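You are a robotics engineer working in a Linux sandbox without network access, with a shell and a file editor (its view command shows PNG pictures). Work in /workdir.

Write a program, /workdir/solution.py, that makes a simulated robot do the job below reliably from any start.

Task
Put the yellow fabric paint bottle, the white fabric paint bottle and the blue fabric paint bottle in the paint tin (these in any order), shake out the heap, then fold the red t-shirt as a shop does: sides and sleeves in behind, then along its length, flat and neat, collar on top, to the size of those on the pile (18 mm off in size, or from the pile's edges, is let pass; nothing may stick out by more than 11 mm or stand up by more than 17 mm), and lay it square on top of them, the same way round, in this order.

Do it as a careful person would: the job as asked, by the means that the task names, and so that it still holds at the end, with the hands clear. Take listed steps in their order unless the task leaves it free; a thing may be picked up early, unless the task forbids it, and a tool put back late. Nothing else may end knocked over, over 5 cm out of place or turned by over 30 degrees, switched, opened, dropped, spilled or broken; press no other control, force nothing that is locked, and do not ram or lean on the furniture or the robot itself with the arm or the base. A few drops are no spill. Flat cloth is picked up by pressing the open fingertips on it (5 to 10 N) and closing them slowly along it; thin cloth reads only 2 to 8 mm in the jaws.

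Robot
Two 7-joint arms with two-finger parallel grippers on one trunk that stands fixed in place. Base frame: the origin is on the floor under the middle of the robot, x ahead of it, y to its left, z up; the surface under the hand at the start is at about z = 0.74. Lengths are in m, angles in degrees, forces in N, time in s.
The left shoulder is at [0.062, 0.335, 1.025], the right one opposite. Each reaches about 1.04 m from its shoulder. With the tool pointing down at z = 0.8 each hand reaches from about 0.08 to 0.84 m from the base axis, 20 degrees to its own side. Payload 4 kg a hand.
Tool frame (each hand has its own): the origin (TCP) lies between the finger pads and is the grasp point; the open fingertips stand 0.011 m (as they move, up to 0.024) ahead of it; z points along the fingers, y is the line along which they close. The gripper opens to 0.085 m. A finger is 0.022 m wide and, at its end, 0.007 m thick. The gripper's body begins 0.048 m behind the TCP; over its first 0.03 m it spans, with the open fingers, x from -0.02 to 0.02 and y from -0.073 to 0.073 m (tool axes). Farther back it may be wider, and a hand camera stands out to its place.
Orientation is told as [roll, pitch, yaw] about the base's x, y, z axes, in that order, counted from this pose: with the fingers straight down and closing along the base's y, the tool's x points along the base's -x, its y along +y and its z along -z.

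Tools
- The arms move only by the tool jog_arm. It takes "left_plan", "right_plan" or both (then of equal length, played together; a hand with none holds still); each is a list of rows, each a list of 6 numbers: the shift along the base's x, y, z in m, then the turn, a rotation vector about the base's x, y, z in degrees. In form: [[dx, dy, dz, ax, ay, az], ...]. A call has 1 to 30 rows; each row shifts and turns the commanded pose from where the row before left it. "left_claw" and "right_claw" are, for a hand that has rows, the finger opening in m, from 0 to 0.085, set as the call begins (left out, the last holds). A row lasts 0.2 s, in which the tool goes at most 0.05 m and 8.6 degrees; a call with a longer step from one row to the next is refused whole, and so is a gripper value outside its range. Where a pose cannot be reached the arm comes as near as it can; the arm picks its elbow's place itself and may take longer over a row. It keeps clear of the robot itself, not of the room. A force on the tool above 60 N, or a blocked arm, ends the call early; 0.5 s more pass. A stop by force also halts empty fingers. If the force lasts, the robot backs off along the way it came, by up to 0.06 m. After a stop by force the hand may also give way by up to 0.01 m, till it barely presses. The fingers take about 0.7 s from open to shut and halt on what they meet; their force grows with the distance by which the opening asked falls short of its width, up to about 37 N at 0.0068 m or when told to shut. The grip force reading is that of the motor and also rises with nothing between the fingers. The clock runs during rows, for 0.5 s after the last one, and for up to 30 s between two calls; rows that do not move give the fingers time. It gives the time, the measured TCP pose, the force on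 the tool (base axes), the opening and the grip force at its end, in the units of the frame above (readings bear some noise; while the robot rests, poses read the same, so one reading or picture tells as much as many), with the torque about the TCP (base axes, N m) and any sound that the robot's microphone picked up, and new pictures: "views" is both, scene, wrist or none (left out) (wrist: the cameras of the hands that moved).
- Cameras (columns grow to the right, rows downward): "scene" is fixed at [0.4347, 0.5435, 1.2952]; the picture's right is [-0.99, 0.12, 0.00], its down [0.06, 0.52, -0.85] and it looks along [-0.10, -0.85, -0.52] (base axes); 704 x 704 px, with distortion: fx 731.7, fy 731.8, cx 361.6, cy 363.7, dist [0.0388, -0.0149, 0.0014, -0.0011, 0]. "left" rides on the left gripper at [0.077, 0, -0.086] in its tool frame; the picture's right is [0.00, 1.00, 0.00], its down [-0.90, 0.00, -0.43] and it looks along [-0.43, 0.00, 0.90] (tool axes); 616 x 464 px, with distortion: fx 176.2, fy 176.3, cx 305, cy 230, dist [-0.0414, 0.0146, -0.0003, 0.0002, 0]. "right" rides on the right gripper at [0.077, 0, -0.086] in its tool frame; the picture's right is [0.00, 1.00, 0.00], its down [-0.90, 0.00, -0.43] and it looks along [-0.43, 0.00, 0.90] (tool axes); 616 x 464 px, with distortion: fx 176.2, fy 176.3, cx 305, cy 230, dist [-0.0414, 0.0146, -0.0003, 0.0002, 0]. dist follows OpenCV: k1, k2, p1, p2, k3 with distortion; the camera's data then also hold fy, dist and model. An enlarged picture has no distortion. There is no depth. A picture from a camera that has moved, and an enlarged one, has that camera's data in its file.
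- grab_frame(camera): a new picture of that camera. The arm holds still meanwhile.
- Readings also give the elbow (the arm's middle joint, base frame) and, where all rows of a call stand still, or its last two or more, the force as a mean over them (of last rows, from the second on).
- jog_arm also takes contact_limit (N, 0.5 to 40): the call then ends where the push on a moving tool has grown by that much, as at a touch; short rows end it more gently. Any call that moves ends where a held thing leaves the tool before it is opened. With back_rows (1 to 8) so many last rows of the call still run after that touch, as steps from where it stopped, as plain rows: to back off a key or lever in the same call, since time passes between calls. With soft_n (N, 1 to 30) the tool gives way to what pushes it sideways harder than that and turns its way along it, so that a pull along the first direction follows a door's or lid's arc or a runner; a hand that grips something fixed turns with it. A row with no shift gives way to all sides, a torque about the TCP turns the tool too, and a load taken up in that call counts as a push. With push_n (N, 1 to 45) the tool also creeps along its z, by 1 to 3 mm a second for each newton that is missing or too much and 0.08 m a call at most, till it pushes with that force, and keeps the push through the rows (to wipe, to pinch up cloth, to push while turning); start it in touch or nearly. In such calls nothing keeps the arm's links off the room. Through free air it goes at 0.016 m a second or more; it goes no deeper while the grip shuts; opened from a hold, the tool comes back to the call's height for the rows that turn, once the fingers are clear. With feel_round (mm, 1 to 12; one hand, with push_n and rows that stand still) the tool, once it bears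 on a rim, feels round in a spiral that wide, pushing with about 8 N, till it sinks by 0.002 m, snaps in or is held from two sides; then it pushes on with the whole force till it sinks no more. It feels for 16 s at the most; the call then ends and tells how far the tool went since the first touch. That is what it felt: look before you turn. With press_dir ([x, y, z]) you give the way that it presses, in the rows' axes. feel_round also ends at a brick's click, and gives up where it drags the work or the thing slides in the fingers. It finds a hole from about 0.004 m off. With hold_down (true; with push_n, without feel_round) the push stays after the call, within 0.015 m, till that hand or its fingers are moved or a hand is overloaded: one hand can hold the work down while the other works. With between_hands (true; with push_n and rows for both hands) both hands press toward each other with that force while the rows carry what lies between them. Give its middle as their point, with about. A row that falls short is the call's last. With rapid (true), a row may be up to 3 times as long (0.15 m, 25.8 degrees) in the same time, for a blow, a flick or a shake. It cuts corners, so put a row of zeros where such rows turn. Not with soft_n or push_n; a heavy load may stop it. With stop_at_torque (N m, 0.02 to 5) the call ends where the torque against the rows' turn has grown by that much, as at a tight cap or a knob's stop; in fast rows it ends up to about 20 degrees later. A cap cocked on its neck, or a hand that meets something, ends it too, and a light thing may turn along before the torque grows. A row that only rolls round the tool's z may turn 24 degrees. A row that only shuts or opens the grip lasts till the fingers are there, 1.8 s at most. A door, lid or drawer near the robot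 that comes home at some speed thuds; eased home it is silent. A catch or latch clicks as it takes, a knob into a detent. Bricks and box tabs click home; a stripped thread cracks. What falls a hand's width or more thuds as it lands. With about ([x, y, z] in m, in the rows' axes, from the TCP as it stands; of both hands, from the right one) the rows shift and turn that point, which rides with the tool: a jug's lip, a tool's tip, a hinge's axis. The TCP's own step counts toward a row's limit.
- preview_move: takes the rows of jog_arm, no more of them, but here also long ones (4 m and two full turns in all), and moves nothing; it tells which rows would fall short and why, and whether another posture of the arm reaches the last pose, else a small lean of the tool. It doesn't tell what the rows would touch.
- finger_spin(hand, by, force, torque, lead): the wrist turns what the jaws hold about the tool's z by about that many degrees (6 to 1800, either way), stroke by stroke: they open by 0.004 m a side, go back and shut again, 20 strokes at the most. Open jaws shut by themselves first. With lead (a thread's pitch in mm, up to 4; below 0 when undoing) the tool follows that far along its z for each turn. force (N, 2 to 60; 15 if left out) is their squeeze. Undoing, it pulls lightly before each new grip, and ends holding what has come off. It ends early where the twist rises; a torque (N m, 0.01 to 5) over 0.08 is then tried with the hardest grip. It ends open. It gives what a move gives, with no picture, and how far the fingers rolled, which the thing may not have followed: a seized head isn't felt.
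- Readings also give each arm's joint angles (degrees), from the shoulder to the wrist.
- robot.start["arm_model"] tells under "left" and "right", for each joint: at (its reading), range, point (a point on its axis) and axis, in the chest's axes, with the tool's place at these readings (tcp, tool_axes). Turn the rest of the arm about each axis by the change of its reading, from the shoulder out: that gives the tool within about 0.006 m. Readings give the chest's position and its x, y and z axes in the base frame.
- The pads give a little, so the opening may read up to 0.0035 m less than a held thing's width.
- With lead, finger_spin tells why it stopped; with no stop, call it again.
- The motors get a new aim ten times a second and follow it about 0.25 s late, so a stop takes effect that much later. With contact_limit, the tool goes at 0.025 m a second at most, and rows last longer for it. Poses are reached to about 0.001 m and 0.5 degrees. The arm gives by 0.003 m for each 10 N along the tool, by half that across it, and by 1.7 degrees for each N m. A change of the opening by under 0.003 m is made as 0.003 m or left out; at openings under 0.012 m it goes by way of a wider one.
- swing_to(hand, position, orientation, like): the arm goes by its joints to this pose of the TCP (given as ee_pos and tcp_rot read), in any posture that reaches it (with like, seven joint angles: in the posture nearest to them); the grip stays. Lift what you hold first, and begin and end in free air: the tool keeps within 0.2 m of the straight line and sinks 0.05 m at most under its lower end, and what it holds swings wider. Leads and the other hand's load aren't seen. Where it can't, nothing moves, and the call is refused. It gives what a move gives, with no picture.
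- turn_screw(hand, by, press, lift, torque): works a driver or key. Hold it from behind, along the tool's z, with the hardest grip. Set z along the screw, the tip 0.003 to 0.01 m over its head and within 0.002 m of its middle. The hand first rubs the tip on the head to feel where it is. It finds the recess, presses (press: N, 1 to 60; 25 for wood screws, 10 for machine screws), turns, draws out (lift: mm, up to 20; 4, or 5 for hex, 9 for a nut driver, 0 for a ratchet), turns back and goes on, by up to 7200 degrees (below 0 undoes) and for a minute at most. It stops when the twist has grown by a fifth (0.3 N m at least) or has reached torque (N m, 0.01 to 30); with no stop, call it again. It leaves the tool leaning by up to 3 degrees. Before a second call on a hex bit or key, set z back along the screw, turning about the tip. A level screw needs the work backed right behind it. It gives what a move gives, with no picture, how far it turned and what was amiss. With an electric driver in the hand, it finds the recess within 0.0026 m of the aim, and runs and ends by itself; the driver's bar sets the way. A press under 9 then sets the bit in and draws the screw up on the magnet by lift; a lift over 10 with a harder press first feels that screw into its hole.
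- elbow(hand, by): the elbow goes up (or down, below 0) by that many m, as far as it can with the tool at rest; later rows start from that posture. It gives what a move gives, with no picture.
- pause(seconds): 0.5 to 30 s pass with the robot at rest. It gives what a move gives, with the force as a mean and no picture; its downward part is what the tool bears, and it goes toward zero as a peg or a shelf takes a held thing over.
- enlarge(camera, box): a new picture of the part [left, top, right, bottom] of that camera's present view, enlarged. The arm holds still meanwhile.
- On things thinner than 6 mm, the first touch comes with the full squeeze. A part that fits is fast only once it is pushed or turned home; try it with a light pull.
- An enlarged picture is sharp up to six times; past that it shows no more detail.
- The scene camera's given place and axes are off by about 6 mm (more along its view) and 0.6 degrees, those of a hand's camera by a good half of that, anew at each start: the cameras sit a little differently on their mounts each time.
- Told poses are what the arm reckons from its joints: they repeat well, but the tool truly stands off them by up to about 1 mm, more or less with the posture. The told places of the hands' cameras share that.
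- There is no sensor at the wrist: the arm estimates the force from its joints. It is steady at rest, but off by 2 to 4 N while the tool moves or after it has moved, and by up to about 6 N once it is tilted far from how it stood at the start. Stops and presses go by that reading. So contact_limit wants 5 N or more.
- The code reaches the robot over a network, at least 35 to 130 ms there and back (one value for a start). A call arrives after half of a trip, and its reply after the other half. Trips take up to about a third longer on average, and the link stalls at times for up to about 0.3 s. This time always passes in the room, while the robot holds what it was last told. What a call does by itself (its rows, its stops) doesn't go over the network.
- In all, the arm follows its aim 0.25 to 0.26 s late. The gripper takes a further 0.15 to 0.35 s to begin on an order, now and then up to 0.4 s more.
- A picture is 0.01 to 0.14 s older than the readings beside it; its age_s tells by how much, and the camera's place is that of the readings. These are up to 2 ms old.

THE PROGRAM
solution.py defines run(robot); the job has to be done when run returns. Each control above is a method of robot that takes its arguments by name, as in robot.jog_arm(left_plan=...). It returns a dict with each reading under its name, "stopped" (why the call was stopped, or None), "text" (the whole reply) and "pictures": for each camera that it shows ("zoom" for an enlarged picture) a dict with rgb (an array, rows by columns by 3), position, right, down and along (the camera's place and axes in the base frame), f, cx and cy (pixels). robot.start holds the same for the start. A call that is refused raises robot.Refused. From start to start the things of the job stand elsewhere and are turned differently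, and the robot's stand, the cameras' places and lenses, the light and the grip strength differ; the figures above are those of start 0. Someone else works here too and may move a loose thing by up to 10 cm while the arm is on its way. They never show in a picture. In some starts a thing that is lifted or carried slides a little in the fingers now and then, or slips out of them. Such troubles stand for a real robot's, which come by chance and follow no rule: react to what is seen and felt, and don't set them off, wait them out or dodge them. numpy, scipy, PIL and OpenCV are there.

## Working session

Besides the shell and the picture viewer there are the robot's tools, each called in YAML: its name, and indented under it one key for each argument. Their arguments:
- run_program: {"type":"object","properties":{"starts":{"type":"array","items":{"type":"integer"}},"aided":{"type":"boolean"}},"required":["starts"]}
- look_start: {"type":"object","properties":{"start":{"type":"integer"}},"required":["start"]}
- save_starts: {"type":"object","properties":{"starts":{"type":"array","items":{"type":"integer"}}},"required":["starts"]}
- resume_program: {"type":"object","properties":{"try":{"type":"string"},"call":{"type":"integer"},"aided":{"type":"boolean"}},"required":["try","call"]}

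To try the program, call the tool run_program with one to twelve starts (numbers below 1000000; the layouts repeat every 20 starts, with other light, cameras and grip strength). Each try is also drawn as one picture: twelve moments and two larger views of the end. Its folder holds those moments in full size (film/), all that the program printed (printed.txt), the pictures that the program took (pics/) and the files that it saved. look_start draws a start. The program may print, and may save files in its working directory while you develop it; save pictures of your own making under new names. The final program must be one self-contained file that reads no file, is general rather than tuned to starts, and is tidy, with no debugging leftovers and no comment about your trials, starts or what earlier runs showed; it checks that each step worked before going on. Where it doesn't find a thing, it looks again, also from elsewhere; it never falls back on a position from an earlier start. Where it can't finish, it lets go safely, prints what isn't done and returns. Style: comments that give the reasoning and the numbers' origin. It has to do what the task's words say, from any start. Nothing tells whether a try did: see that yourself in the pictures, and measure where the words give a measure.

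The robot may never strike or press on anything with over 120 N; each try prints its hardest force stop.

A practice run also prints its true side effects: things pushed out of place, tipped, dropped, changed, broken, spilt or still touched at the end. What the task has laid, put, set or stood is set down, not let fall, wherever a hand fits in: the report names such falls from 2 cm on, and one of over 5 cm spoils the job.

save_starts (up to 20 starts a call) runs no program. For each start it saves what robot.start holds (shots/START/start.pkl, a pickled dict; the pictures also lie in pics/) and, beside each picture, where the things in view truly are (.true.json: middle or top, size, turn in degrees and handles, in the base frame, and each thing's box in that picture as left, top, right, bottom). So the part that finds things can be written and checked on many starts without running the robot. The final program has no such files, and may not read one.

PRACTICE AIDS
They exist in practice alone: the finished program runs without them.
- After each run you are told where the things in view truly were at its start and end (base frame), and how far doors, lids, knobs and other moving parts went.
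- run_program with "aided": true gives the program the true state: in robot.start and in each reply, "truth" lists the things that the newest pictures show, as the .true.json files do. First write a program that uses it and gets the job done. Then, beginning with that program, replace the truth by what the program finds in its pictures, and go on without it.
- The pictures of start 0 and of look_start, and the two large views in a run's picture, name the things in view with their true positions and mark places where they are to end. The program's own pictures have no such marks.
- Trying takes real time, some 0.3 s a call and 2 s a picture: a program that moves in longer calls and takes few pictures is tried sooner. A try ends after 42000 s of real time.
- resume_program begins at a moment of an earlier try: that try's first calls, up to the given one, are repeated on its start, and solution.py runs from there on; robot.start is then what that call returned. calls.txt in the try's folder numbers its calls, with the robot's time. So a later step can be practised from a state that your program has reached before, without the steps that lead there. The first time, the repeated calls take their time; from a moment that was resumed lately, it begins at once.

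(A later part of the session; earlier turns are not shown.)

View /workdir/v/all_scene.jpg

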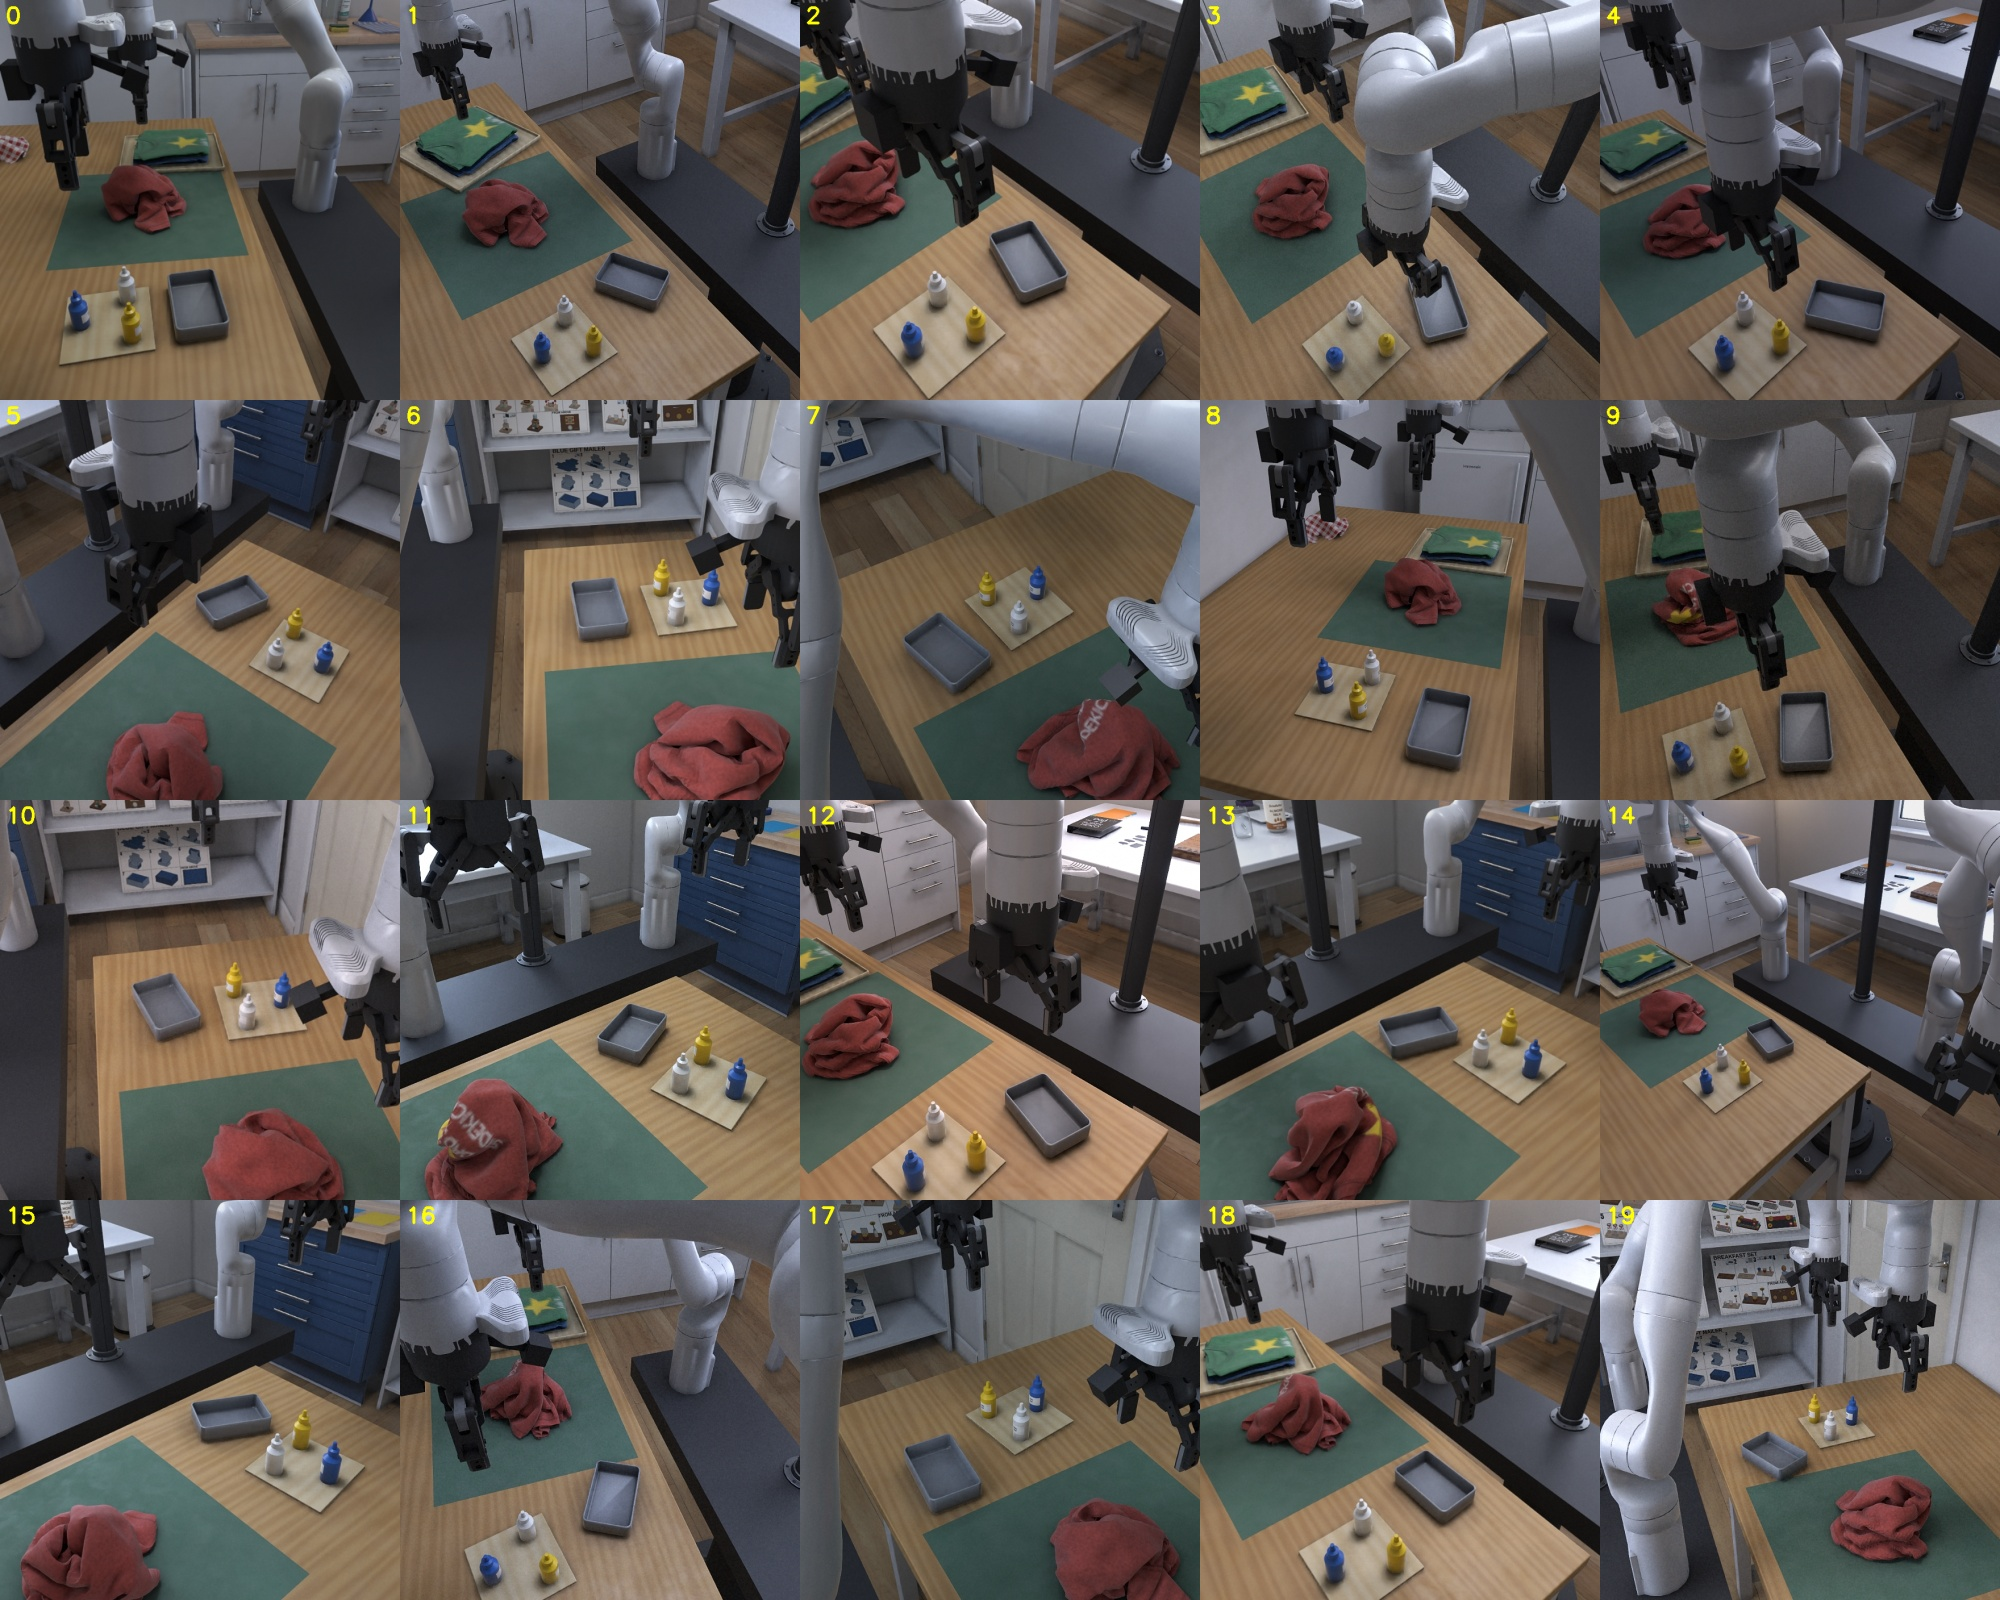

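View /workdir/v/all_right.jpg

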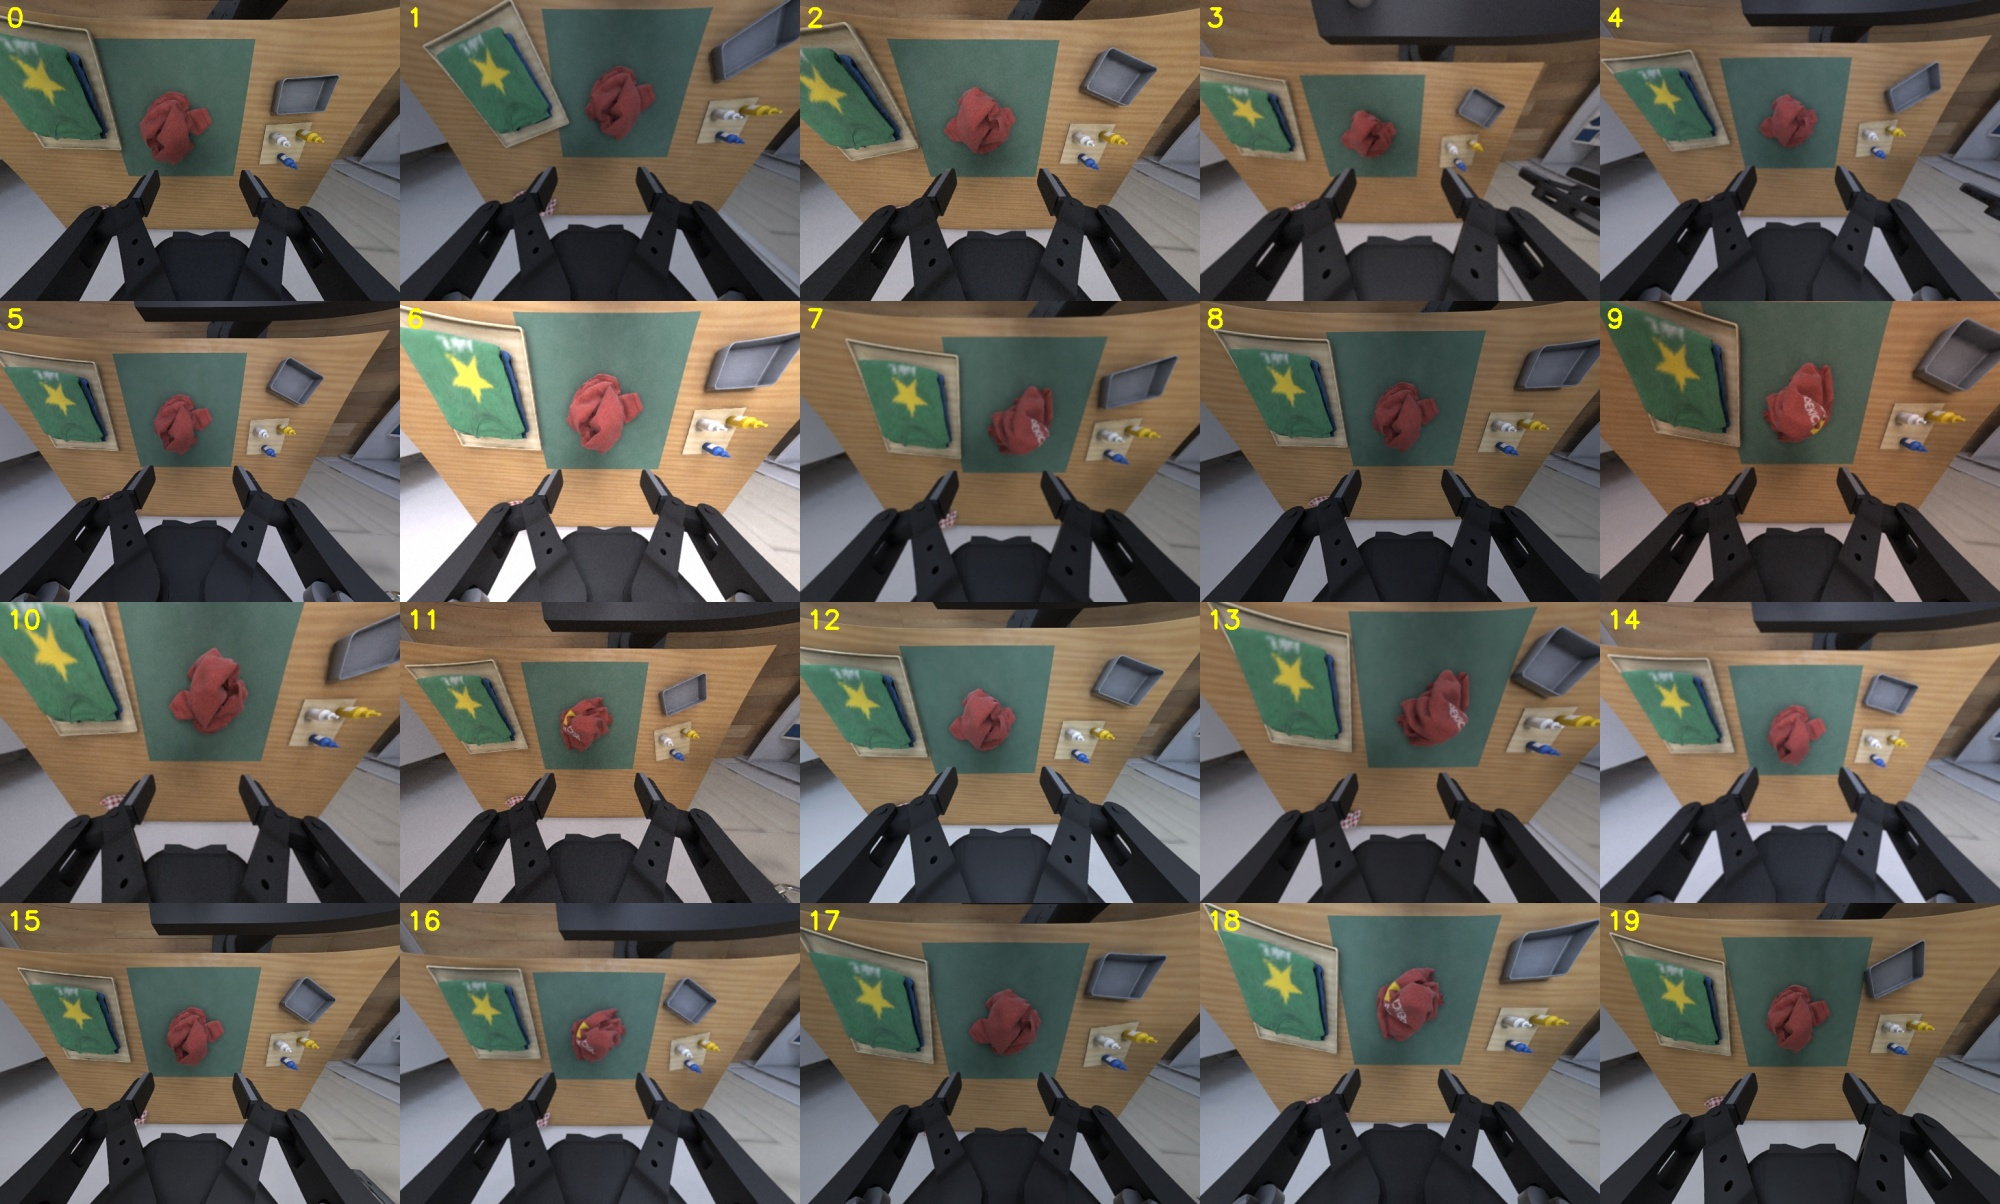

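```bash
cd /workdir; cat > dev/tab.py <<'E'
import json,pickle,glob,numpy as np
for s in range(20):
    d=pickle.load(open(f'shots/{s}/start.pkl','rb'))
    th={}
    for f in glob.glob(f'shots/{s}/pics/*.true.json'):
        for t in json.load(open(f))['things']:
            t.pop('box',None)
            th[json.dumps(t)]=t
    print('---',s,'L',d['left_ee_pos'],d['left_tcp_rot'],'R',d['right_ee_pos'],d['right_tcp_rot'],'cam',d['pictures']['scene']['position'],round(d['pictures']['scene']['f']),d['pictures']['scene']['rgb'].shape,d['pictures']['right']['f'],d['pictures']['right']['rgb'].shape, d['chest position'])
    for t in th.values():
        if t['name']=='fabric paint bottle': print('  b',t['centre'],t['size'],end='')
    print()
    for t in th.values():
        if t['name']=='red t-shirt': print('  shirt',t['centre'],t['top_z'],t['lies_open'])
        elif t['name']!='fabric paint bottle' and 'centre' in t: print('  ',t['name'],t['centre'],t['size'],t['yaw'])
E
python3 dev/tab.py; python3 -c "
import numpy,scipy,cv2,PIL;print(numpy.__version__,scipy.__version__,cv2.__version__,PIL.__version__)"; ls $(python3 -c "import numpy,os;print(os.path.dirname(os.path.dirname(numpy.__file__)))")
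```

```text
--- 0 L [0.5383, 0.0718, 1.0756] [0.0, 0.1, -0.1] R [0.466, -0.2794, 1.0196] [0.0, 0.0, 0.1] cam [0.4347 0.5435 1.2952] 732 (704, 704, 3) 176.2 (464, 616, 3) [0.0001, -0.0, 1.0247]
  b [0.499, 0.059, 0.784] [0.03, 0.03, 0.078]  b [0.511, -0.03, 0.784] [0.03, 0.03, 0.078]  b [0.587, 0.021, 0.784] [0.03, 0.03, 0.078]
  shirt [0.485, -0.362, 0.777] 0.859 0.16
   mixing board [0.542, 0.017, 0.742] [0.15, 0.15, 0.005] -86.0
   paint tin [0.387, 0.006, 0.757] [0.14, 0.09, 0.035] -86.0
--- 1 L [0.4721, 0.5662, 1.0626] [-0.2, 0.0, 0.0] R [0.5299, -0.4199, 1.0511] [0.1, -0.1, 0.1] cam [0.7988 0.5868 1.6416] 960 (704, 704, 3) 176.2 (464, 616, 3) [0.0, 0.0, 1.0249]
  b [0.494, 0.068, 0.784] [0.03, 0.03, 0.078]  b [0.506, -0.022, 0.784] [0.03, 0.03, 0.078]  b [0.582, 0.029, 0.784] [0.03, 0.03, 0.078]
  shirt [0.485, -0.362, 0.777] 0.859 0.16
   folded green t-shirt [0.44, -0.696, 0.777] [0.215, 0.244, 0.021] -69.0
   folded blue t-shirt [0.446, -0.69, 0.756] [0.215, 0.244, 0.021] -70.0
   shirt tray [0.443, -0.695, 0.747] [0.27, 0.31, 0.015] -70.0
--- 2 L [0.5393, 0.0668, 1.0949] [0.0, 0.0, 0.0] R [0.4584, -0.2914, 1.017] [0.0, 0.0, 0.0] cam [0.7113 0.3458 1.4136] 812 (704, 704, 3) 176.2 (464, 616, 3) [-0.0001, -0.0001, 1.0248]
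  b [0.5, 0.06, 0.784] [0.03, 0.03, 0.078]  b [0.505, -0.03, 0.784] [0.03, 0.03, 0.078]  b [0.585, 0.015, 0.784] [0.03, 0.03, 0.078]
  shirt [0.465, -0.338, 0.777] 0.859 0.16
   mixing board [0.54, 0.015, 0.742] [0.15, 0.15, 0.005] -90.0
   paint tin [0.346, 0.017, 0.757] [0.14, 0.09, 0.035] -108.0
--- 3 L [0.4562, 0.0569, 1.0123] [0.0, 0.0, 0.0] R [0.398, -0.2305, 1.1011] [0.0, -0.2, 0.1] cam [0.6261 0.284  1.5447] 719 (704, 704, 3) 176.2 (464, 616, 3) [-0.0, 0.0001, 1.0249]
  b [0.499, 0.069, 0.784] [0.03, 0.03, 0.078]  b [0.511, -0.02, 0.784] [0.03, 0.03, 0.078]  b [0.587, 0.031, 0.784] [0.03, 0.03, 0.078]
  shirt [0.465, -0.338, 0.777] 0.859 0.16
   paint tin [0.366, 0.06, 0.757] [0.14, 0.09, 0.035] -114.0
   mixing board [0.542, 0.028, 0.742] [0.15, 0.15, 0.005] -85.0
--- 4 L [0.538, 0.0757, 1.0167] [0.0, 0.0, 0.0] R [0.4448, -0.3122, 1.0943] [0.1, 0.1, 0.0] cam [0.7246 0.4    1.4001] 737 (704, 704, 3) 176.2 (464, 616, 3) [-0.0001, 0.0001, 1.0248]
  b [0.491, 0.049, 0.784] [0.03, 0.03, 0.078]  b [0.506, -0.04, 0.784] [0.03, 0.03, 0.078]  b [0.581, 0.014, 0.784] [0.03, 0.03, 0.078]
  shirt [0.465, -0.338, 0.777] 0.859 0.16
   mixing board [0.536, 0.009, 0.742] [0.15, 0.15, 0.005] -84.0
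   paint tin [0.354, 0.07, 0.757] [0.14, 0.09, 0.035] -56.0
--- 5 L [0.4476, 0.1069, 1.1158] [0.0, 0.0, 0.0] R [0.4567, -0.2949, 1.0923] [0.0, 0.0, 0.0] cam [ 0.7223 -0.5609  1.4618] 780 (704, 704, 3) 176.2 (464, 616, 3) [-0.0001, -0.0, 1.0247]
  b [0.493, 0.029, 0.784] [0.03, 0.03, 0.078]  b [0.503, -0.06, 0.784] [0.03, 0.03, 0.078]  b [0.581, -0.011, 0.784] [0.03, 0.03, 0.078]
  shirt [0.485, -0.362, 0.777] 0.859 0.16
   paint tin [0.344, 0.018, 0.757] [0.14, 0.09, 0.035] -112.0
   mixing board [0.536, -0.013, 0.742] [0.15, 0.15, 0.005] -87.0
--- 6 L [0.4506, 0.0919, 1.0352] [-0.1, 0.0, 0.1] R [0.5119, -0.3622, 1.009] [-0.1, -0.1, 0.1] cam [ 0.2934 -0.7559  1.3834] 911 (704, 704, 3) 176.2 (464, 616, 3) [-0.0001, 0.0001, 1.0248]
  b [0.495, 0.042, 0.784] [0.03, 0.03, 0.078]  b [0.504, -0.047, 0.784] [0.03, 0.03, 0.078]  b [0.582, 0.002, 0.784] [0.03, 0.03, 0.078]
  shirt [0.485, -0.362, 0.777] 0.859 0.16
   paint tin [0.365, -0.006, 0.757] [0.14, 0.09, 0.035] -87.0
   mixing board [0.537, -0.001, 0.742] [0.15, 0.15, 0.005] -87.0
   folded green t-shirt [0.432, -0.684, 0.777] [0.215, 0.244, 0.021] -93.0
   folded blue t-shirt [0.438, -0.685, 0.756] [0.215, 0.244, 0.021] -94.0
   shirt tray [0.436, -0.684, 0.747] [0.27, 0.31, 0.015] -93.0
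--- 7 L [0.5429, 0.0265, 1.1071] [0.0, 0.0, 0.1] R [0.4719, -0.4129, 1.0368] [0.0, -0.1, 0.1] cam [ 0.1794 -0.582   1.54  ] 960 (704, 704, 3) 176.2 (464, 616, 3) [-0.0001, 0.0, 1.0248]
  b [0.496, 0.028, 0.784] [0.03, 0.03, 0.078]  b [0.51, -0.061, 0.784] [0.03, 0.03, 0.078]  b [0.585, -0.008, 0.784] [0.03, 0.03, 0.078]
  shirt [0.484, -0.34, 0.775] 0.868 0.17
   mixing board [0.54, -0.013, 0.742] [0.15, 0.15, 0.005] -84.0
   folded green t-shirt [0.437, -0.669, 0.777] [0.215, 0.244, 0.021] -96.0
   folded blue t-shirt [0.443, -0.673, 0.756] [0.215, 0.244, 0.021] -97.0
   shirt tray [0.441, -0.67, 0.747] [0.27, 0.31, 0.015] -96.0
   paint tin [0.37, -0.046, 0.757] [0.14, 0.09, 0.035] -76.0
--- 8 L [0.5389, 0.0675, 1.1079] [0.0, 0.1, 0.0] R [0.4891, -0.3672, 1.0548] [0.0, 0.0, 0.1] cam [0.2677 0.5544 1.3205] 732 (704, 704, 3) 176.2 (464, 616, 3) [0.0, 0.0001, 1.025]
  b [0.5, 0.06, 0.784] [0.03, 0.03, 0.078]  b [0.505, -0.03, 0.784] [0.03, 0.03, 0.078]  b [0.585, 0.015, 0.784] [0.03, 0.03, 0.078]
  shirt [0.485, -0.362, 0.777] 0.859 0.16
   mixing board [0.54, 0.015, 0.742] [0.15, 0.15, 0.005] -90.0
   paint tin [0.349, 0.058, 0.757] [0.14, 0.09, 0.035] -89.0
   folded green t-shirt [0.426, -0.69, 0.777] [0.215, 0.244, 0.021] -91.0
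   folded blue t-shirt [0.432, -0.689, 0.756] [0.215, 0.244, 0.021] -92.0
--- 9 L [0.4525, 0.0809, 1.0537] [0.1, 0.0, 0.0] R [0.5221, -0.3472, 1.0173] [0.1, -0.1, 0.0] cam [0.535  0.416  1.4557] 750 (704, 704, 3) 176.2 (464, 616, 3) [-0.0, 0.0, 1.0247]
  b [0.5, 0.06, 0.784] [0.03, 0.03, 0.078]  b [0.505, -0.03, 0.784] [0.03, 0.03, 0.078]  b [0.585, 0.015, 0.784] [0.03, 0.03, 0.078]
  shirt [0.484, -0.34, 0.775] 0.868 0.17
   paint tin [0.373, 0.039, 0.757] [0.14, 0.09, 0.035] -110.0
   mixing board [0.54, 0.015, 0.742] [0.15, 0.15, 0.005] -90.0
   folded green t-shirt [0.423, -0.644, 0.777] [0.215, 0.244, 0.021] -100.0
   folded blue t-shirt [0.43, -0.651, 0.756] [0.215, 0.244, 0.021] -102.0
   shirt tray [0.427, -0.644, 0.747] [0.27, 0.31, 0.015] -101.0
--- 10 L [0.4472, 0.1072, 1.0772] [0.0, 0.0, 0.1] R [0.5407, -0.3764, 1.0313] [-0.2, -0.2, 0.1] cam [ 0.3131 -0.7018  1.4512] 932 (704, 704, 3) 176.2 (464, 616, 3) [-0.0001, -0.0, 1.0249]
  b [0.5, 0.06, 0.784] [0.03, 0.03, 0.078]  b [0.505, -0.03, 0.784] [0.03, 0.03, 0.078]  b [0.585, 0.015, 0.784] [0.03, 0.03, 0.078]
  shirt [0.465, -0.338, 0.777] 0.859 0.16
   paint tin [0.361, 0.036, 0.757] [0.14, 0.09, 0.035] -75.0
   mixing board [0.54, 0.015, 0.742] [0.15, 0.15, 0.005] -90.0
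   folded green t-shirt [0.412, -0.715, 0.777] [0.215, 0.244, 0.021] -86.0
--- 11 L [0.4547, 0.0682, 1.0987] [0.0, 0.0, 0.0] R [0.446, -0.3105, 1.1101] [0.0, -0.1, 0.1] cam [ 0.9145 -0.4945  1.3044] 811 (704, 704, 3) 176.2 (464, 616, 3) [-0.0003, -0.0, 1.0248]
  b [0.491, 0.046, 0.784] [0.03, 0.03, 0.078]  b [0.52, -0.039, 0.784] [0.03, 0.03, 0.078]  b [0.585, 0.026, 0.784] [0.03, 0.03, 0.078]
  shirt [0.466, -0.36, 0.775] 0.867 0.17
   paint tin [0.36, -0.011, 0.757] [0.14, 0.09, 0.035] -66.0
   mixing board [0.541, 0.014, 0.742] [0.15, 0.15, 0.005] -74.0
--- 12 L [0.4506, 0.0915, 1.0487] [0.0, 0.0, 0.1] R [0.4568, -0.2942, 1.0503] [0.0, 0.0, 0.0] cam [0.7859 0.3717 1.3716] 793 (704, 704, 3) 176.2 (464, 616, 3) [0.0001, 0.0, 1.0248]
  b [0.496, 0.047, 0.784] [0.03, 0.03, 0.078]  b [0.5, -0.043, 0.784] [0.03, 0.03, 0.078]  b [0.58, 0.002, 0.784] [0.03, 0.03, 0.078]
  shirt [0.465, -0.338, 0.777] 0.859 0.16
   paint tin [0.351, 0.07, 0.757] [0.14, 0.09, 0.035] -107.0
   mixing board [0.535, 0.002, 0.742] [0.15, 0.15, 0.005] -90.0
--- 13 L [0.5266, 0.1348, 1.0146] [0.0, 0.0, 0.0] R [0.5175, -0.4499, 1.0185] [-0.2, 0.0, 0.0] cam [ 0.8974 -0.5724  1.3385] 826 (704, 704, 3) 176.2 (464, 616, 3) [0.0001, -0.0, 1.0248]
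  b [0.5, 0.06, 0.784] [0.03, 0.03, 0.078]  b [0.505, -0.03, 0.784] [0.03, 0.03, 0.078]  b [0.585, 0.015, 0.784] [0.03, 0.03, 0.078]
  shirt [0.484, -0.34, 0.775] 0.868 0.17
   mixing board [0.54, 0.015, 0.742] [0.15, 0.15, 0.005] -90.0
   paint tin [0.37, -0.06, 0.757] [0.14, 0.09, 0.035] -111.0
   folded green t-shirt [0.432, -0.716, 0.777] [0.215, 0.244, 0.021] -98.0
   folded blue t-shirt [0.439, -0.722, 0.756] [0.215, 0.244, 0.021] -99.0
   shirt tray [0.436, -0.716, 0.747] [0.27, 0.31, 0.015] -98.0
--- 14 L [0.483, 0.5457, 1.0576] [0.0, 0.0, 0.0] R [0.4217, -0.3434, 1.0803] [0.0, -0.1, 0.0] cam [0.9134 0.6219 1.496 ] 661 (704, 704, 3) 176.2 (464, 616, 3) [-0.0001, -0.0002, 1.0248]
  b [0.499, 0.024, 0.784] [0.03, 0.03, 0.078]  b [0.502, -0.066, 0.784] [0.03, 0.03, 0.078]  b [0.583, -0.023, 0.784] [0.03, 0.03, 0.078]
  shirt [0.485, -0.362, 0.777] 0.859 0.16
--- 15 L [0.4478, 0.1038, 1.0814] [0.0, 0.0, 0.1] R [0.4249, -0.3401, 1.0813] [-0.1, -0.2, 0.0] cam [ 0.9015 -0.5402  1.2998] 858 (704, 704, 3) 176.2 (464, 616, 3) [0.0, 0.0001, 1.0247]
  b [0.496, 0.068, 0.784] [0.03, 0.03, 0.078]  b [0.51, -0.021, 0.784] [0.03, 0.03, 0.078]  b [0.585, 0.032, 0.784] [0.03, 0.03, 0.078]
  shirt [0.485, -0.362, 0.777] 0.859 0.16
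   paint tin [0.359, 0.024, 0.757] [0.14, 0.09, 0.035] -117.0
   mixing board [0.54, 0.027, 0.742] [0.15, 0.15, 0.005] -84.0
--- 16 L [0.5422, 0.0336, 1.1078] [0.0, 0.0, 0.0] R [0.4113, -0.3559, 1.0805] [-0.1, -0.1, 0.1] cam [0.4909 0.3972 1.4794] 764 (704, 704, 3) 176.2 (464, 616, 3) [0.0001, -0.0001, 1.0249]
  b [0.491, 0.06, 0.784] [0.03, 0.03, 0.078]  b [0.516, -0.026, 0.784] [0.03, 0.03, 0.078]  b [0.584, 0.035, 0.784] [0.03, 0.03, 0.078]
  shirt [0.466, -0.36, 0.775] 0.867 0.17
   mixing board [0.54, 0.025, 0.742] [0.15, 0.15, 0.005] -77.0
   paint tin [0.346, -0.051, 0.757] [0.14, 0.09, 0.035] -118.0
--- 17 L [0.4538, 0.0737, 1.0438] [0.0, 0.0, 0.0] R [0.4687, -0.3654, 1.0175] [0.0, -0.1, 0.0] cam [ 0.0981 -0.6602  1.4116] 960 (704, 704, 3) 176.2 (464, 616, 3) [0.0001, 0.0002, 1.0248]
  b [0.49, 0.058, 0.784] [0.03, 0.03, 0.078]  b [0.509, -0.03, 0.784] [0.03, 0.03, 0.078]  b [0.581, 0.026, 0.784] [0.03, 0.03, 0.078]
  shirt [0.465, -0.338, 0.777] 0.859 0.16
   mixing board [0.537, 0.019, 0.742] [0.15, 0.15, 0.005] -81.0
   paint tin [0.338, -0.05, 0.757] [0.14, 0.09, 0.035] -94.0
   folded green t-shirt [0.425, -0.708, 0.777] [0.215, 0.244, 0.021] -99.0
   folded blue t-shirt [0.431, -0.715, 0.756] [0.215, 0.244, 0.021] -101.0
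   shirt tray [0.429, -0.708, 0.747] [0.27, 0.31, 0.015] -100.0
--- 18 L [0.4533, 0.0764, 1.0732] [0.0, 0.0, -0.1] R [0.5189, -0.3849, 1.0356] [0.0, 0.0, 0.1] cam [0.727  0.368  1.3578] 733 (704, 704, 3) 176.2 (464, 616, 3) [-0.0, -0.0, 1.0247]
  b [0.5, 0.06, 0.784] [0.03, 0.03, 0.078]  b [0.505, -0.03, 0.784] [0.03, 0.03, 0.078]  b [0.585, 0.015, 0.784] [0.03, 0.03, 0.078]
  shirt [0.466, -0.36, 0.775] 0.867 0.17
   mixing board [0.54, 0.015, 0.742] [0.15, 0.15, 0.005] -90.0
   paint tin [0.346, -0.026, 0.757] [0.14, 0.09, 0.035] -87.0
   folded green t-shirt [0.442, -0.708, 0.777] [0.215, 0.244, 0.021] -102.0
   folded blue t-shirt [0.449, -0.714, 0.756] [0.215, 0.244, 0.021] -104.0
   shirt tray [0.446, -0.709, 0.747] [0.27, 0.31, 0.015] -103.0
--- 19 L [0.5349, 0.0969, 1.0167] [0.0, 0.0, 0.1] R [0.4889, -0.3461, 1.0762] [0.0, -0.1, 0.0] cam [ 0.0614 -1.0656  1.4879] 960 (704, 704, 3) 176.2 (464, 616, 3) [0.0, -0.0002, 1.0246]
  b [0.497, 0.06, 0.784] [0.03, 0.03, 0.078]  b [0.505, -0.03, 0.784] [0.03, 0.03, 0.078]  b [0.583, 0.017, 0.784] [0.03, 0.03, 0.078]
  shirt [0.485, -0.362, 0.777] 0.859 0.16
   mixing board [0.538, 0.016, 0.742] [0.15, 0.15, 0.005] -88.0
   paint tin [0.348, -0.069, 0.757] [0.14, 0.09, 0.035] -64.0
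2.3.5 1.16.1 4.12.0 12.3.0
OpenGL
PIL
__pycache__
absl
absl_py-2.2.2.dist-info
etils
etils-1.12.0.dist-info
fsspec
fsspec-2024.12.0.dist-info
glfw
glfw-2.10.0.dist-info
importlib_resources
importlib_resources-6.4.4.dist-info
mujoco
mujoco-3.10.0.dist-info
mujoco.libs
numpy
numpy-2.3.5.dist-info
numpy.libs
pillow-12.3.0.dist-info
pillow.libs
pyopengl-3.1.10.dist-info
scipy
scipy-1.16.1.dist-info
scipy.libs
typing_extensions-4.15.0.dist-info
typing_extensions.py
zipp
zipp-3.21.0.dist-info
```

look_start:
  start: 1

```text
clock: 0.0
left_ee_pos: [0.4721, 0.5662, 1.0626]
left_tcp_rot: [-0.2, 0.0, 0.0]
left_force: [0.0, 0.0, 0.0]
left_torque: [0.0, 0.0, 0.0]
left_width: 0.0853
left_grip_force: 0.0
left_joint angles: [-6.2, 25.2, 38.5, 75.5, -15.6, 84.6, -136.4]
left_elbow: [0.241, 0.3561, 1.4041]
right_ee_pos: [0.5299, -0.4199, 1.0511]
right_tcp_rot: [0.1, -0.1, 0.1]
right_force: [0.0, 0.0, 0.0]
right_torque: [0.0, 0.0, 0.0]
right_width: 0.0853
right_grip_force: 0.0
right_joint angles: [22.0, 29.9, 56.4, 77.1, -24.7, 85.7, -147.4]
right_elbow: [0.2621, -0.2569, 1.3871]
chest position: [0.0, 0.0, 1.0249]
chest axes: [[1.0, 0.0004, 0.0], [-0.0004, 1.0, 0.0], [0.0, 0.0, 1.0]]
pictures: runs/002_start1/pics/000_scene.png, runs/002_start1/pics/000_right.png, runs/002_start1/pics/000_left.png
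```

View /workdir/runs/002_start1/pics/000_right.png

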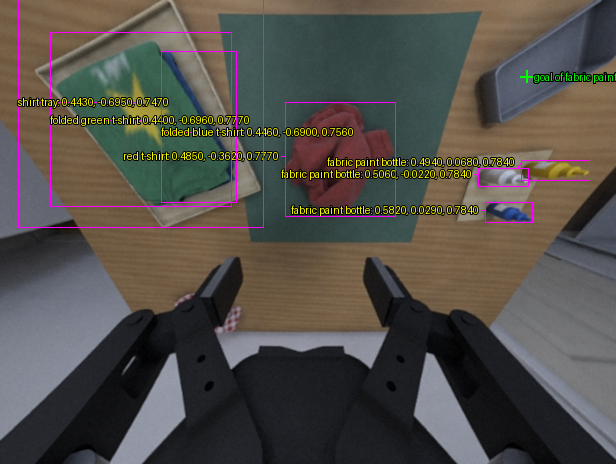

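View /workdir/runs/002_start1/pics/000_scene.png

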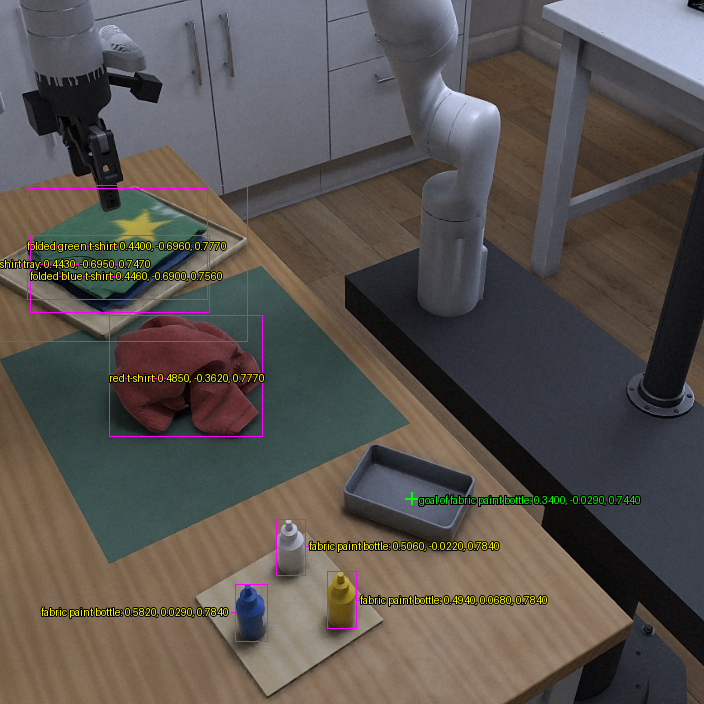

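```bash
cd /workdir; cat shots/1/pics/000_right.true.json; echo; cat shots/1/pics/000_scene.true.json; echo; cat shots/7/pics/000_right.true.json; echo; cat shots/11/pics/000_right.true.json
```

```text
{"time_s": 0.0, "things": [{"name": "fabric paint bottle", "centre": [0.494, 0.068, 0.784], "size": [0.03, 0.03, 0.078], "yaw": -86.0, "tilt": 0, "foot_top_z": [0.745, 0.823], "box": [521, 160, 589, 180]}, {"name": "paint tin", "top": [0.34, -0.029, 0.744], "size": [0.134, 0.084], "yaw": -57.0}, {"name": "fabric paint bottle", "centre": [0.506, -0.022, 0.784], "size": [0.03, 0.03, 0.078], "yaw": -86.0, "tilt": 0, "foot_top_z": [0.745, 0.823], "box": [478, 168, 528, 186]}, {"name": "fabric paint bottle", "centre": [0.582, 0.029, 0.784], "size": [0.03, 0.03, 0.078], "yaw": -86.0, "tilt": 0, "foot_top_z": [0.745, 0.823], "box": [485, 202, 532, 222]}, {"name": "red t-shirt", "centre": [0.485, -0.362, 0.777], "corners": [[0.378, -0.364, 0.743], [0.505, -0.461, 0.754], [0.582, -0.36, 0.806], [0.464, -0.238, 0.75]], "top_z": 0.859, "own_corners": [[0.497, -0.43, 0.742], [0.468, -0.385, 0.742], [0.475, -0.252, 0.741], [0.548, -0.376, 0.745]], "lies_open": 0.16, "neck": [0.492, -0.328, 0.798], "box": [285, 102, 395, 216]}, {"name": "folded green t-shirt", "centre": [0.44, -0.696, 0.777], "size": [0.215, 0.244, 0.021], "yaw": -69.0, "tilt": 0, "foot_top_z": [0.767, 0.787], "box": [50, 32, 231, 206]}, {"name": "folded blue t-shirt", "centre": [0.446, -0.69, 0.756], "size": [0.215, 0.244, 0.021], "yaw": -70.0, "tilt": 0, "foot_top_z": [0.744, 0.768], "box": [161, 51, 236, 202]}, {"name": "shirt tray", "centre": [0.443, -0.695, 0.747], "size": [0.27, 0.31, 0.015], "yaw": -70.0, "tilt": 0, "foot_top_z": [0.74, 0.755], "box": [18, -24, 263, 227]}]}
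{"time_s": 0.0, "things": [{"name": "fabric paint bottle", "centre": [0.494, 0.068, 0.784], "size": [0.03, 0.03, 0.078], "yaw": -86.0, "tilt": 0, "foot_top_z": [0.745, 0.823], "box": [327, 571, 356, 628]}, {"name": "paint tin", "top": [0.34, -0.029, 0.744], "size": [0.134, 0.084], "yaw": -57.0}, {"name": "fabric paint bottle", "centre": [0.506, -0.022, 0.784], "size": [0.03, 0.03, 0.078], "yaw": -86.0, "tilt": 0, "foot_top_z": [0.745, 0.823], "box": [276, 519, 305, 575]}, {"name": "fabric paint bottle", "centre": [0.582, 0.029, 0.784], "size": [0.03, 0.03, 0.078], "yaw": -86.0, "tilt": 0, "foot_top_z": [0.745, 0.823], "box": [235, 584, 267, 641]}, {"name": "red t-shirt", "centre": [0.485, -0.362, 0.777], "corners": [[0.378, -0.364, 0.743], [0.505, -0.461, 0.754], [0.582, -0.36, 0.806], [0.464, -0.238, 0.75]], "top_z": 0.859, "own_corners": [[0.497, -0.43, 0.742], [0.468, -0.385, 0.742], [0.475, -0.252, 0.741], [0.548, -0.376, 0.745]], "lies_open": 0.16, "neck": [0.492, -0.328, 0.798], "box": [109, 315, 262, 436]}, {"name": "folded green t-shirt", "centre": [0.44, -0.696, 0.777], "size": [0.215, 0.244, 0.021], "yaw": -69.0, "tilt": 0, "foot_top_z": [0.767, 0.787], "box": [27, 188, 207, 299]}, {"name": "folded blue t-shirt", "centre": [0.446, -0.69, 0.756], "size": [0.215, 0.244, 0.021], "yaw": -70.0, "tilt": 0, "foot_top_z": [0.744, 0.768], "box": [30, 235, 209, 312]}, {"name": "shirt tray", "centre": [0.443, -0.695, 0.747], "size": [0.27, 0.31, 0.015], "yaw": -70.0, "tilt": 0, "foot_top_z": [0.74, 0.755], "box": [-4, 185, 247, 341]}]}
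{"time_s": 0.0, "things": [{"name": "fabric paint bottle", "centre": [0.496, 0.028, 0.784], "size": [0.03, 0.03, 0.078], "yaw": -84.0, "tilt": 0, "foot_top_z": [0.745, 0.823], "box": [499, 191, 556, 212]}, {"name": "paint tin", "top": [0.37, -0.046, 0.744], "size": [0.134, 0.084], "yaw": -76.0}, {"name": "fabric paint bottle", "centre": [0.51, -0.061, 0.784], "size": [0.03, 0.03, 0.078], "yaw": -84.0, "tilt": 0, "foot_top_z": [0.745, 0.823], "box": [457, 197, 500, 218]}, {"name": "fabric paint bottle", "centre": [0.585, -0.008, 0.784], "size": [0.03, 0.03, 0.078], "yaw": -84.0, "tilt": 0, "foot_top_z": [0.745, 0.823], "box": [466, 228, 508, 252]}, {"name": "red t-shirt", "centre": [0.484, -0.34, 0.775], "corners": [[0.376, -0.272, 0.744], [0.456, -0.44, 0.746], [0.581, -0.405, 0.75], [0.522, -0.255, 0.75]], "top_z": 0.868, "own_corners": [[0.404, -0.335, 0.742], [0.479, -0.317, 0.741], [0.501, -0.438, 0.741], [0.423, -0.267, 0.743]], "lies_open": 0.17, "neck": [0.575, -0.393, 0.741], "box": [288, 131, 390, 238]}, {"name": "mixing board", "centre": [0.54, -0.013, 0.742], "size": [0.15, 0.15, 0.005], "yaw": -84.0, "tilt": 0, "foot_top_z": [0.74, 0.745], "box": [438, 180, 527, 247]}, {"name": "folded green t-shirt", "centre": [0.437, -0.669, 0.777], "size": [0.215, 0.244, 0.021], "yaw": -96.0, "tilt": 0, "foot_top_z": [0.767, 0.787], "box": [89, 89, 232, 228]}, {"name": "folded blue t-shirt", "centre": [0.443, -0.673, 0.756], "size": [0.215, 0.244, 0.021], "yaw": -97.0, "tilt": 0, "foot_top_z": [0.744, 0.768], "box": [211, 110, 236, 227]}, {"name": "shirt tray", "centre": [0.441, -0.67, 0.747], "size": [0.27, 0.31, 0.015], "yaw": -96.0, "tilt": 0, "foot_top_z": [0.74, 0.755], "box": [70, 57, 251, 244]}, {"name": "paint tin", "centre": [0.37, -0.046, 0.757], "size": [0.14, 0.09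, 0.035], "yaw": -76.0, "tilt": 0, "foot_top_z": [0.74, 0.775], "box": [458, 83, 583, 167]}]}
{"time_s": 0.0, "things": [{"name": "fabric paint bottle", "centre": [0.491, 0.046, 0.784], "size": [0.03, 0.03, 0.078], "yaw": -74.0, "tilt": 0, "foot_top_z": [0.745, 0.823], "box": [431, 194, 461, 210]}, {"name": "paint tin", "top": [0.36, -0.011, 0.744], "size": [0.134, 0.084], "yaw": -66.0}, {"name": "fabric paint bottle", "centre": [0.52, -0.039, 0.784], "size": [0.03, 0.03, 0.078], "yaw": -74.0, "tilt": 0, "foot_top_z": [0.745, 0.823], "box": [398, 205, 421, 222]}, {"name": "fabric paint bottle", "centre": [0.585, 0.026, 0.784], "size": [0.03, 0.03, 0.078], "yaw": -74.0, "tilt": 0, "foot_top_z": [0.745, 0.823], "box": [414, 227, 439, 246]}, {"name": "red t-shirt", "centre": [0.466, -0.36, 0.775], "corners": [[0.369, -0.294, 0.75], [0.428, -0.445, 0.75], [0.575, -0.427, 0.744], [0.494, -0.26, 0.746]], "top_z": 0.867, "own_corners": [[0.547, -0.364, 0.742], [0.471, -0.383, 0.741], [0.45, -0.262, 0.741], [0.527, -0.433, 0.743]], "lies_open": 0.17, "neck": [0.375, -0.307, 0.741], "box": [246, 147, 328, 231]}, {"name": "paint tin", "centre": [0.36, -0.011, 0.757], "size": [0.14, 0.09, 0.035], "yaw": -66.0, "tilt": 0, "foot_top_z": [0.74, 0.775], "box": [398, 108, 473, 177]}, {"name": "mixing board", "centre": [0.541, 0.014, 0.742], "size": [0.15, 0.15, 0.005], "yaw": -74.0, "tilt": 0, "foot_top_z": [0.74, 0.745], "box": [390, 183, 449, 245]}]}
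```

```bash
cd /workdir; cat > dev/cam.py <<'E'
import numpy as np,cv2,pickle,json
def project(p,P):
    P=np.asarray(P,float)-np.asarray(p['position'])
    z=P@np.asarray(p['along']); zz=np.where(z>1e-3,z,1e-3)
    x=P@np.asarray(p['right'])/zz; y=P@np.asarray(p['down'])/zz
    d=p.get('dist')
    bad=z<=1e-3
    if d is not None and len(d):
        k1,k2,p1,p2,k3=d; r2=x*x+y*y; bad=bad|(r2>6)
        f=1+k1*r2+k2*r2*r2+k3*r2**3
        x,y=x*f+2*p1*x*y+p2*(r2+2*x*x),y*f+p1*(r2+2*y*y)+2*p2*x*y
    uv=np.stack([p['cx']+p['f']*x,p['cy']+p.get('fy',p['f'])*y],-1)
    uv[bad]=-1e4
    return uv
def topview(p,z=0.74,xr=(0.15,1.05),yr=(-1.1,0.35),res=0.0012,grid=True):
    xs=np.arange(xr[1],xr[0],-res); ys=np.arange(yr[1],yr[0],-res)
    X,Y=np.meshgrid(xs,ys,indexing='ij')
    uv=project(p,np.stack([X,Y,np.full_like(X,z)],-1)).astype(np.float32)
    im=cv2.remap(np.ascontiguousarray(p['rgb'][:,:,::-1]),uv[...,0],uv[...,1],cv2.INTER_CUBIC)
    if grid:
        for x in np.arange(np.ceil(xr[0]*10),xr[1]*10):
            for y in np.arange(np.ceil(yr[0]*10),yr[1]*10):
                c=(int((yr[1]-y/10)/res),int((xr[1]-x/10)/res)); cv2.drawMarker(im,c,(255,255,0),0,6,1)
            cv2.putText(im,'%.1f'%(x/10),(2,int((xr[1]-x/10)/res)),0,0.4,(255,255,0),1)
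        for y in np.arange(np.ceil(yr[0]*10),yr[1]*10):
            cv2.putText(im,'%.1f'%(y/10),(int((yr[1]-y/10)/res)-12,12),0,0.4,(255,255,0),1)
    return im
def load(path):
    p=json.load(open(path[:-4]+'.json')); p['rgb']=cv2.imread(path)[:,:,::-1].copy(); return p
E
cat > /tmp/a.py <<'E'
import sys; sys.path.insert(0,'dev')
from cam import *
ims=[]
for s in (3,11):
    d=pickle.load(open(f'shots/{s}/start.pkl','rb'))
    ims.append(topview(d['pictures']['right']))
cv2.imwrite('v/a.jpg',np.vstack(ims))
E
python3 /tmp/a.py
```

```text
(no output)
```

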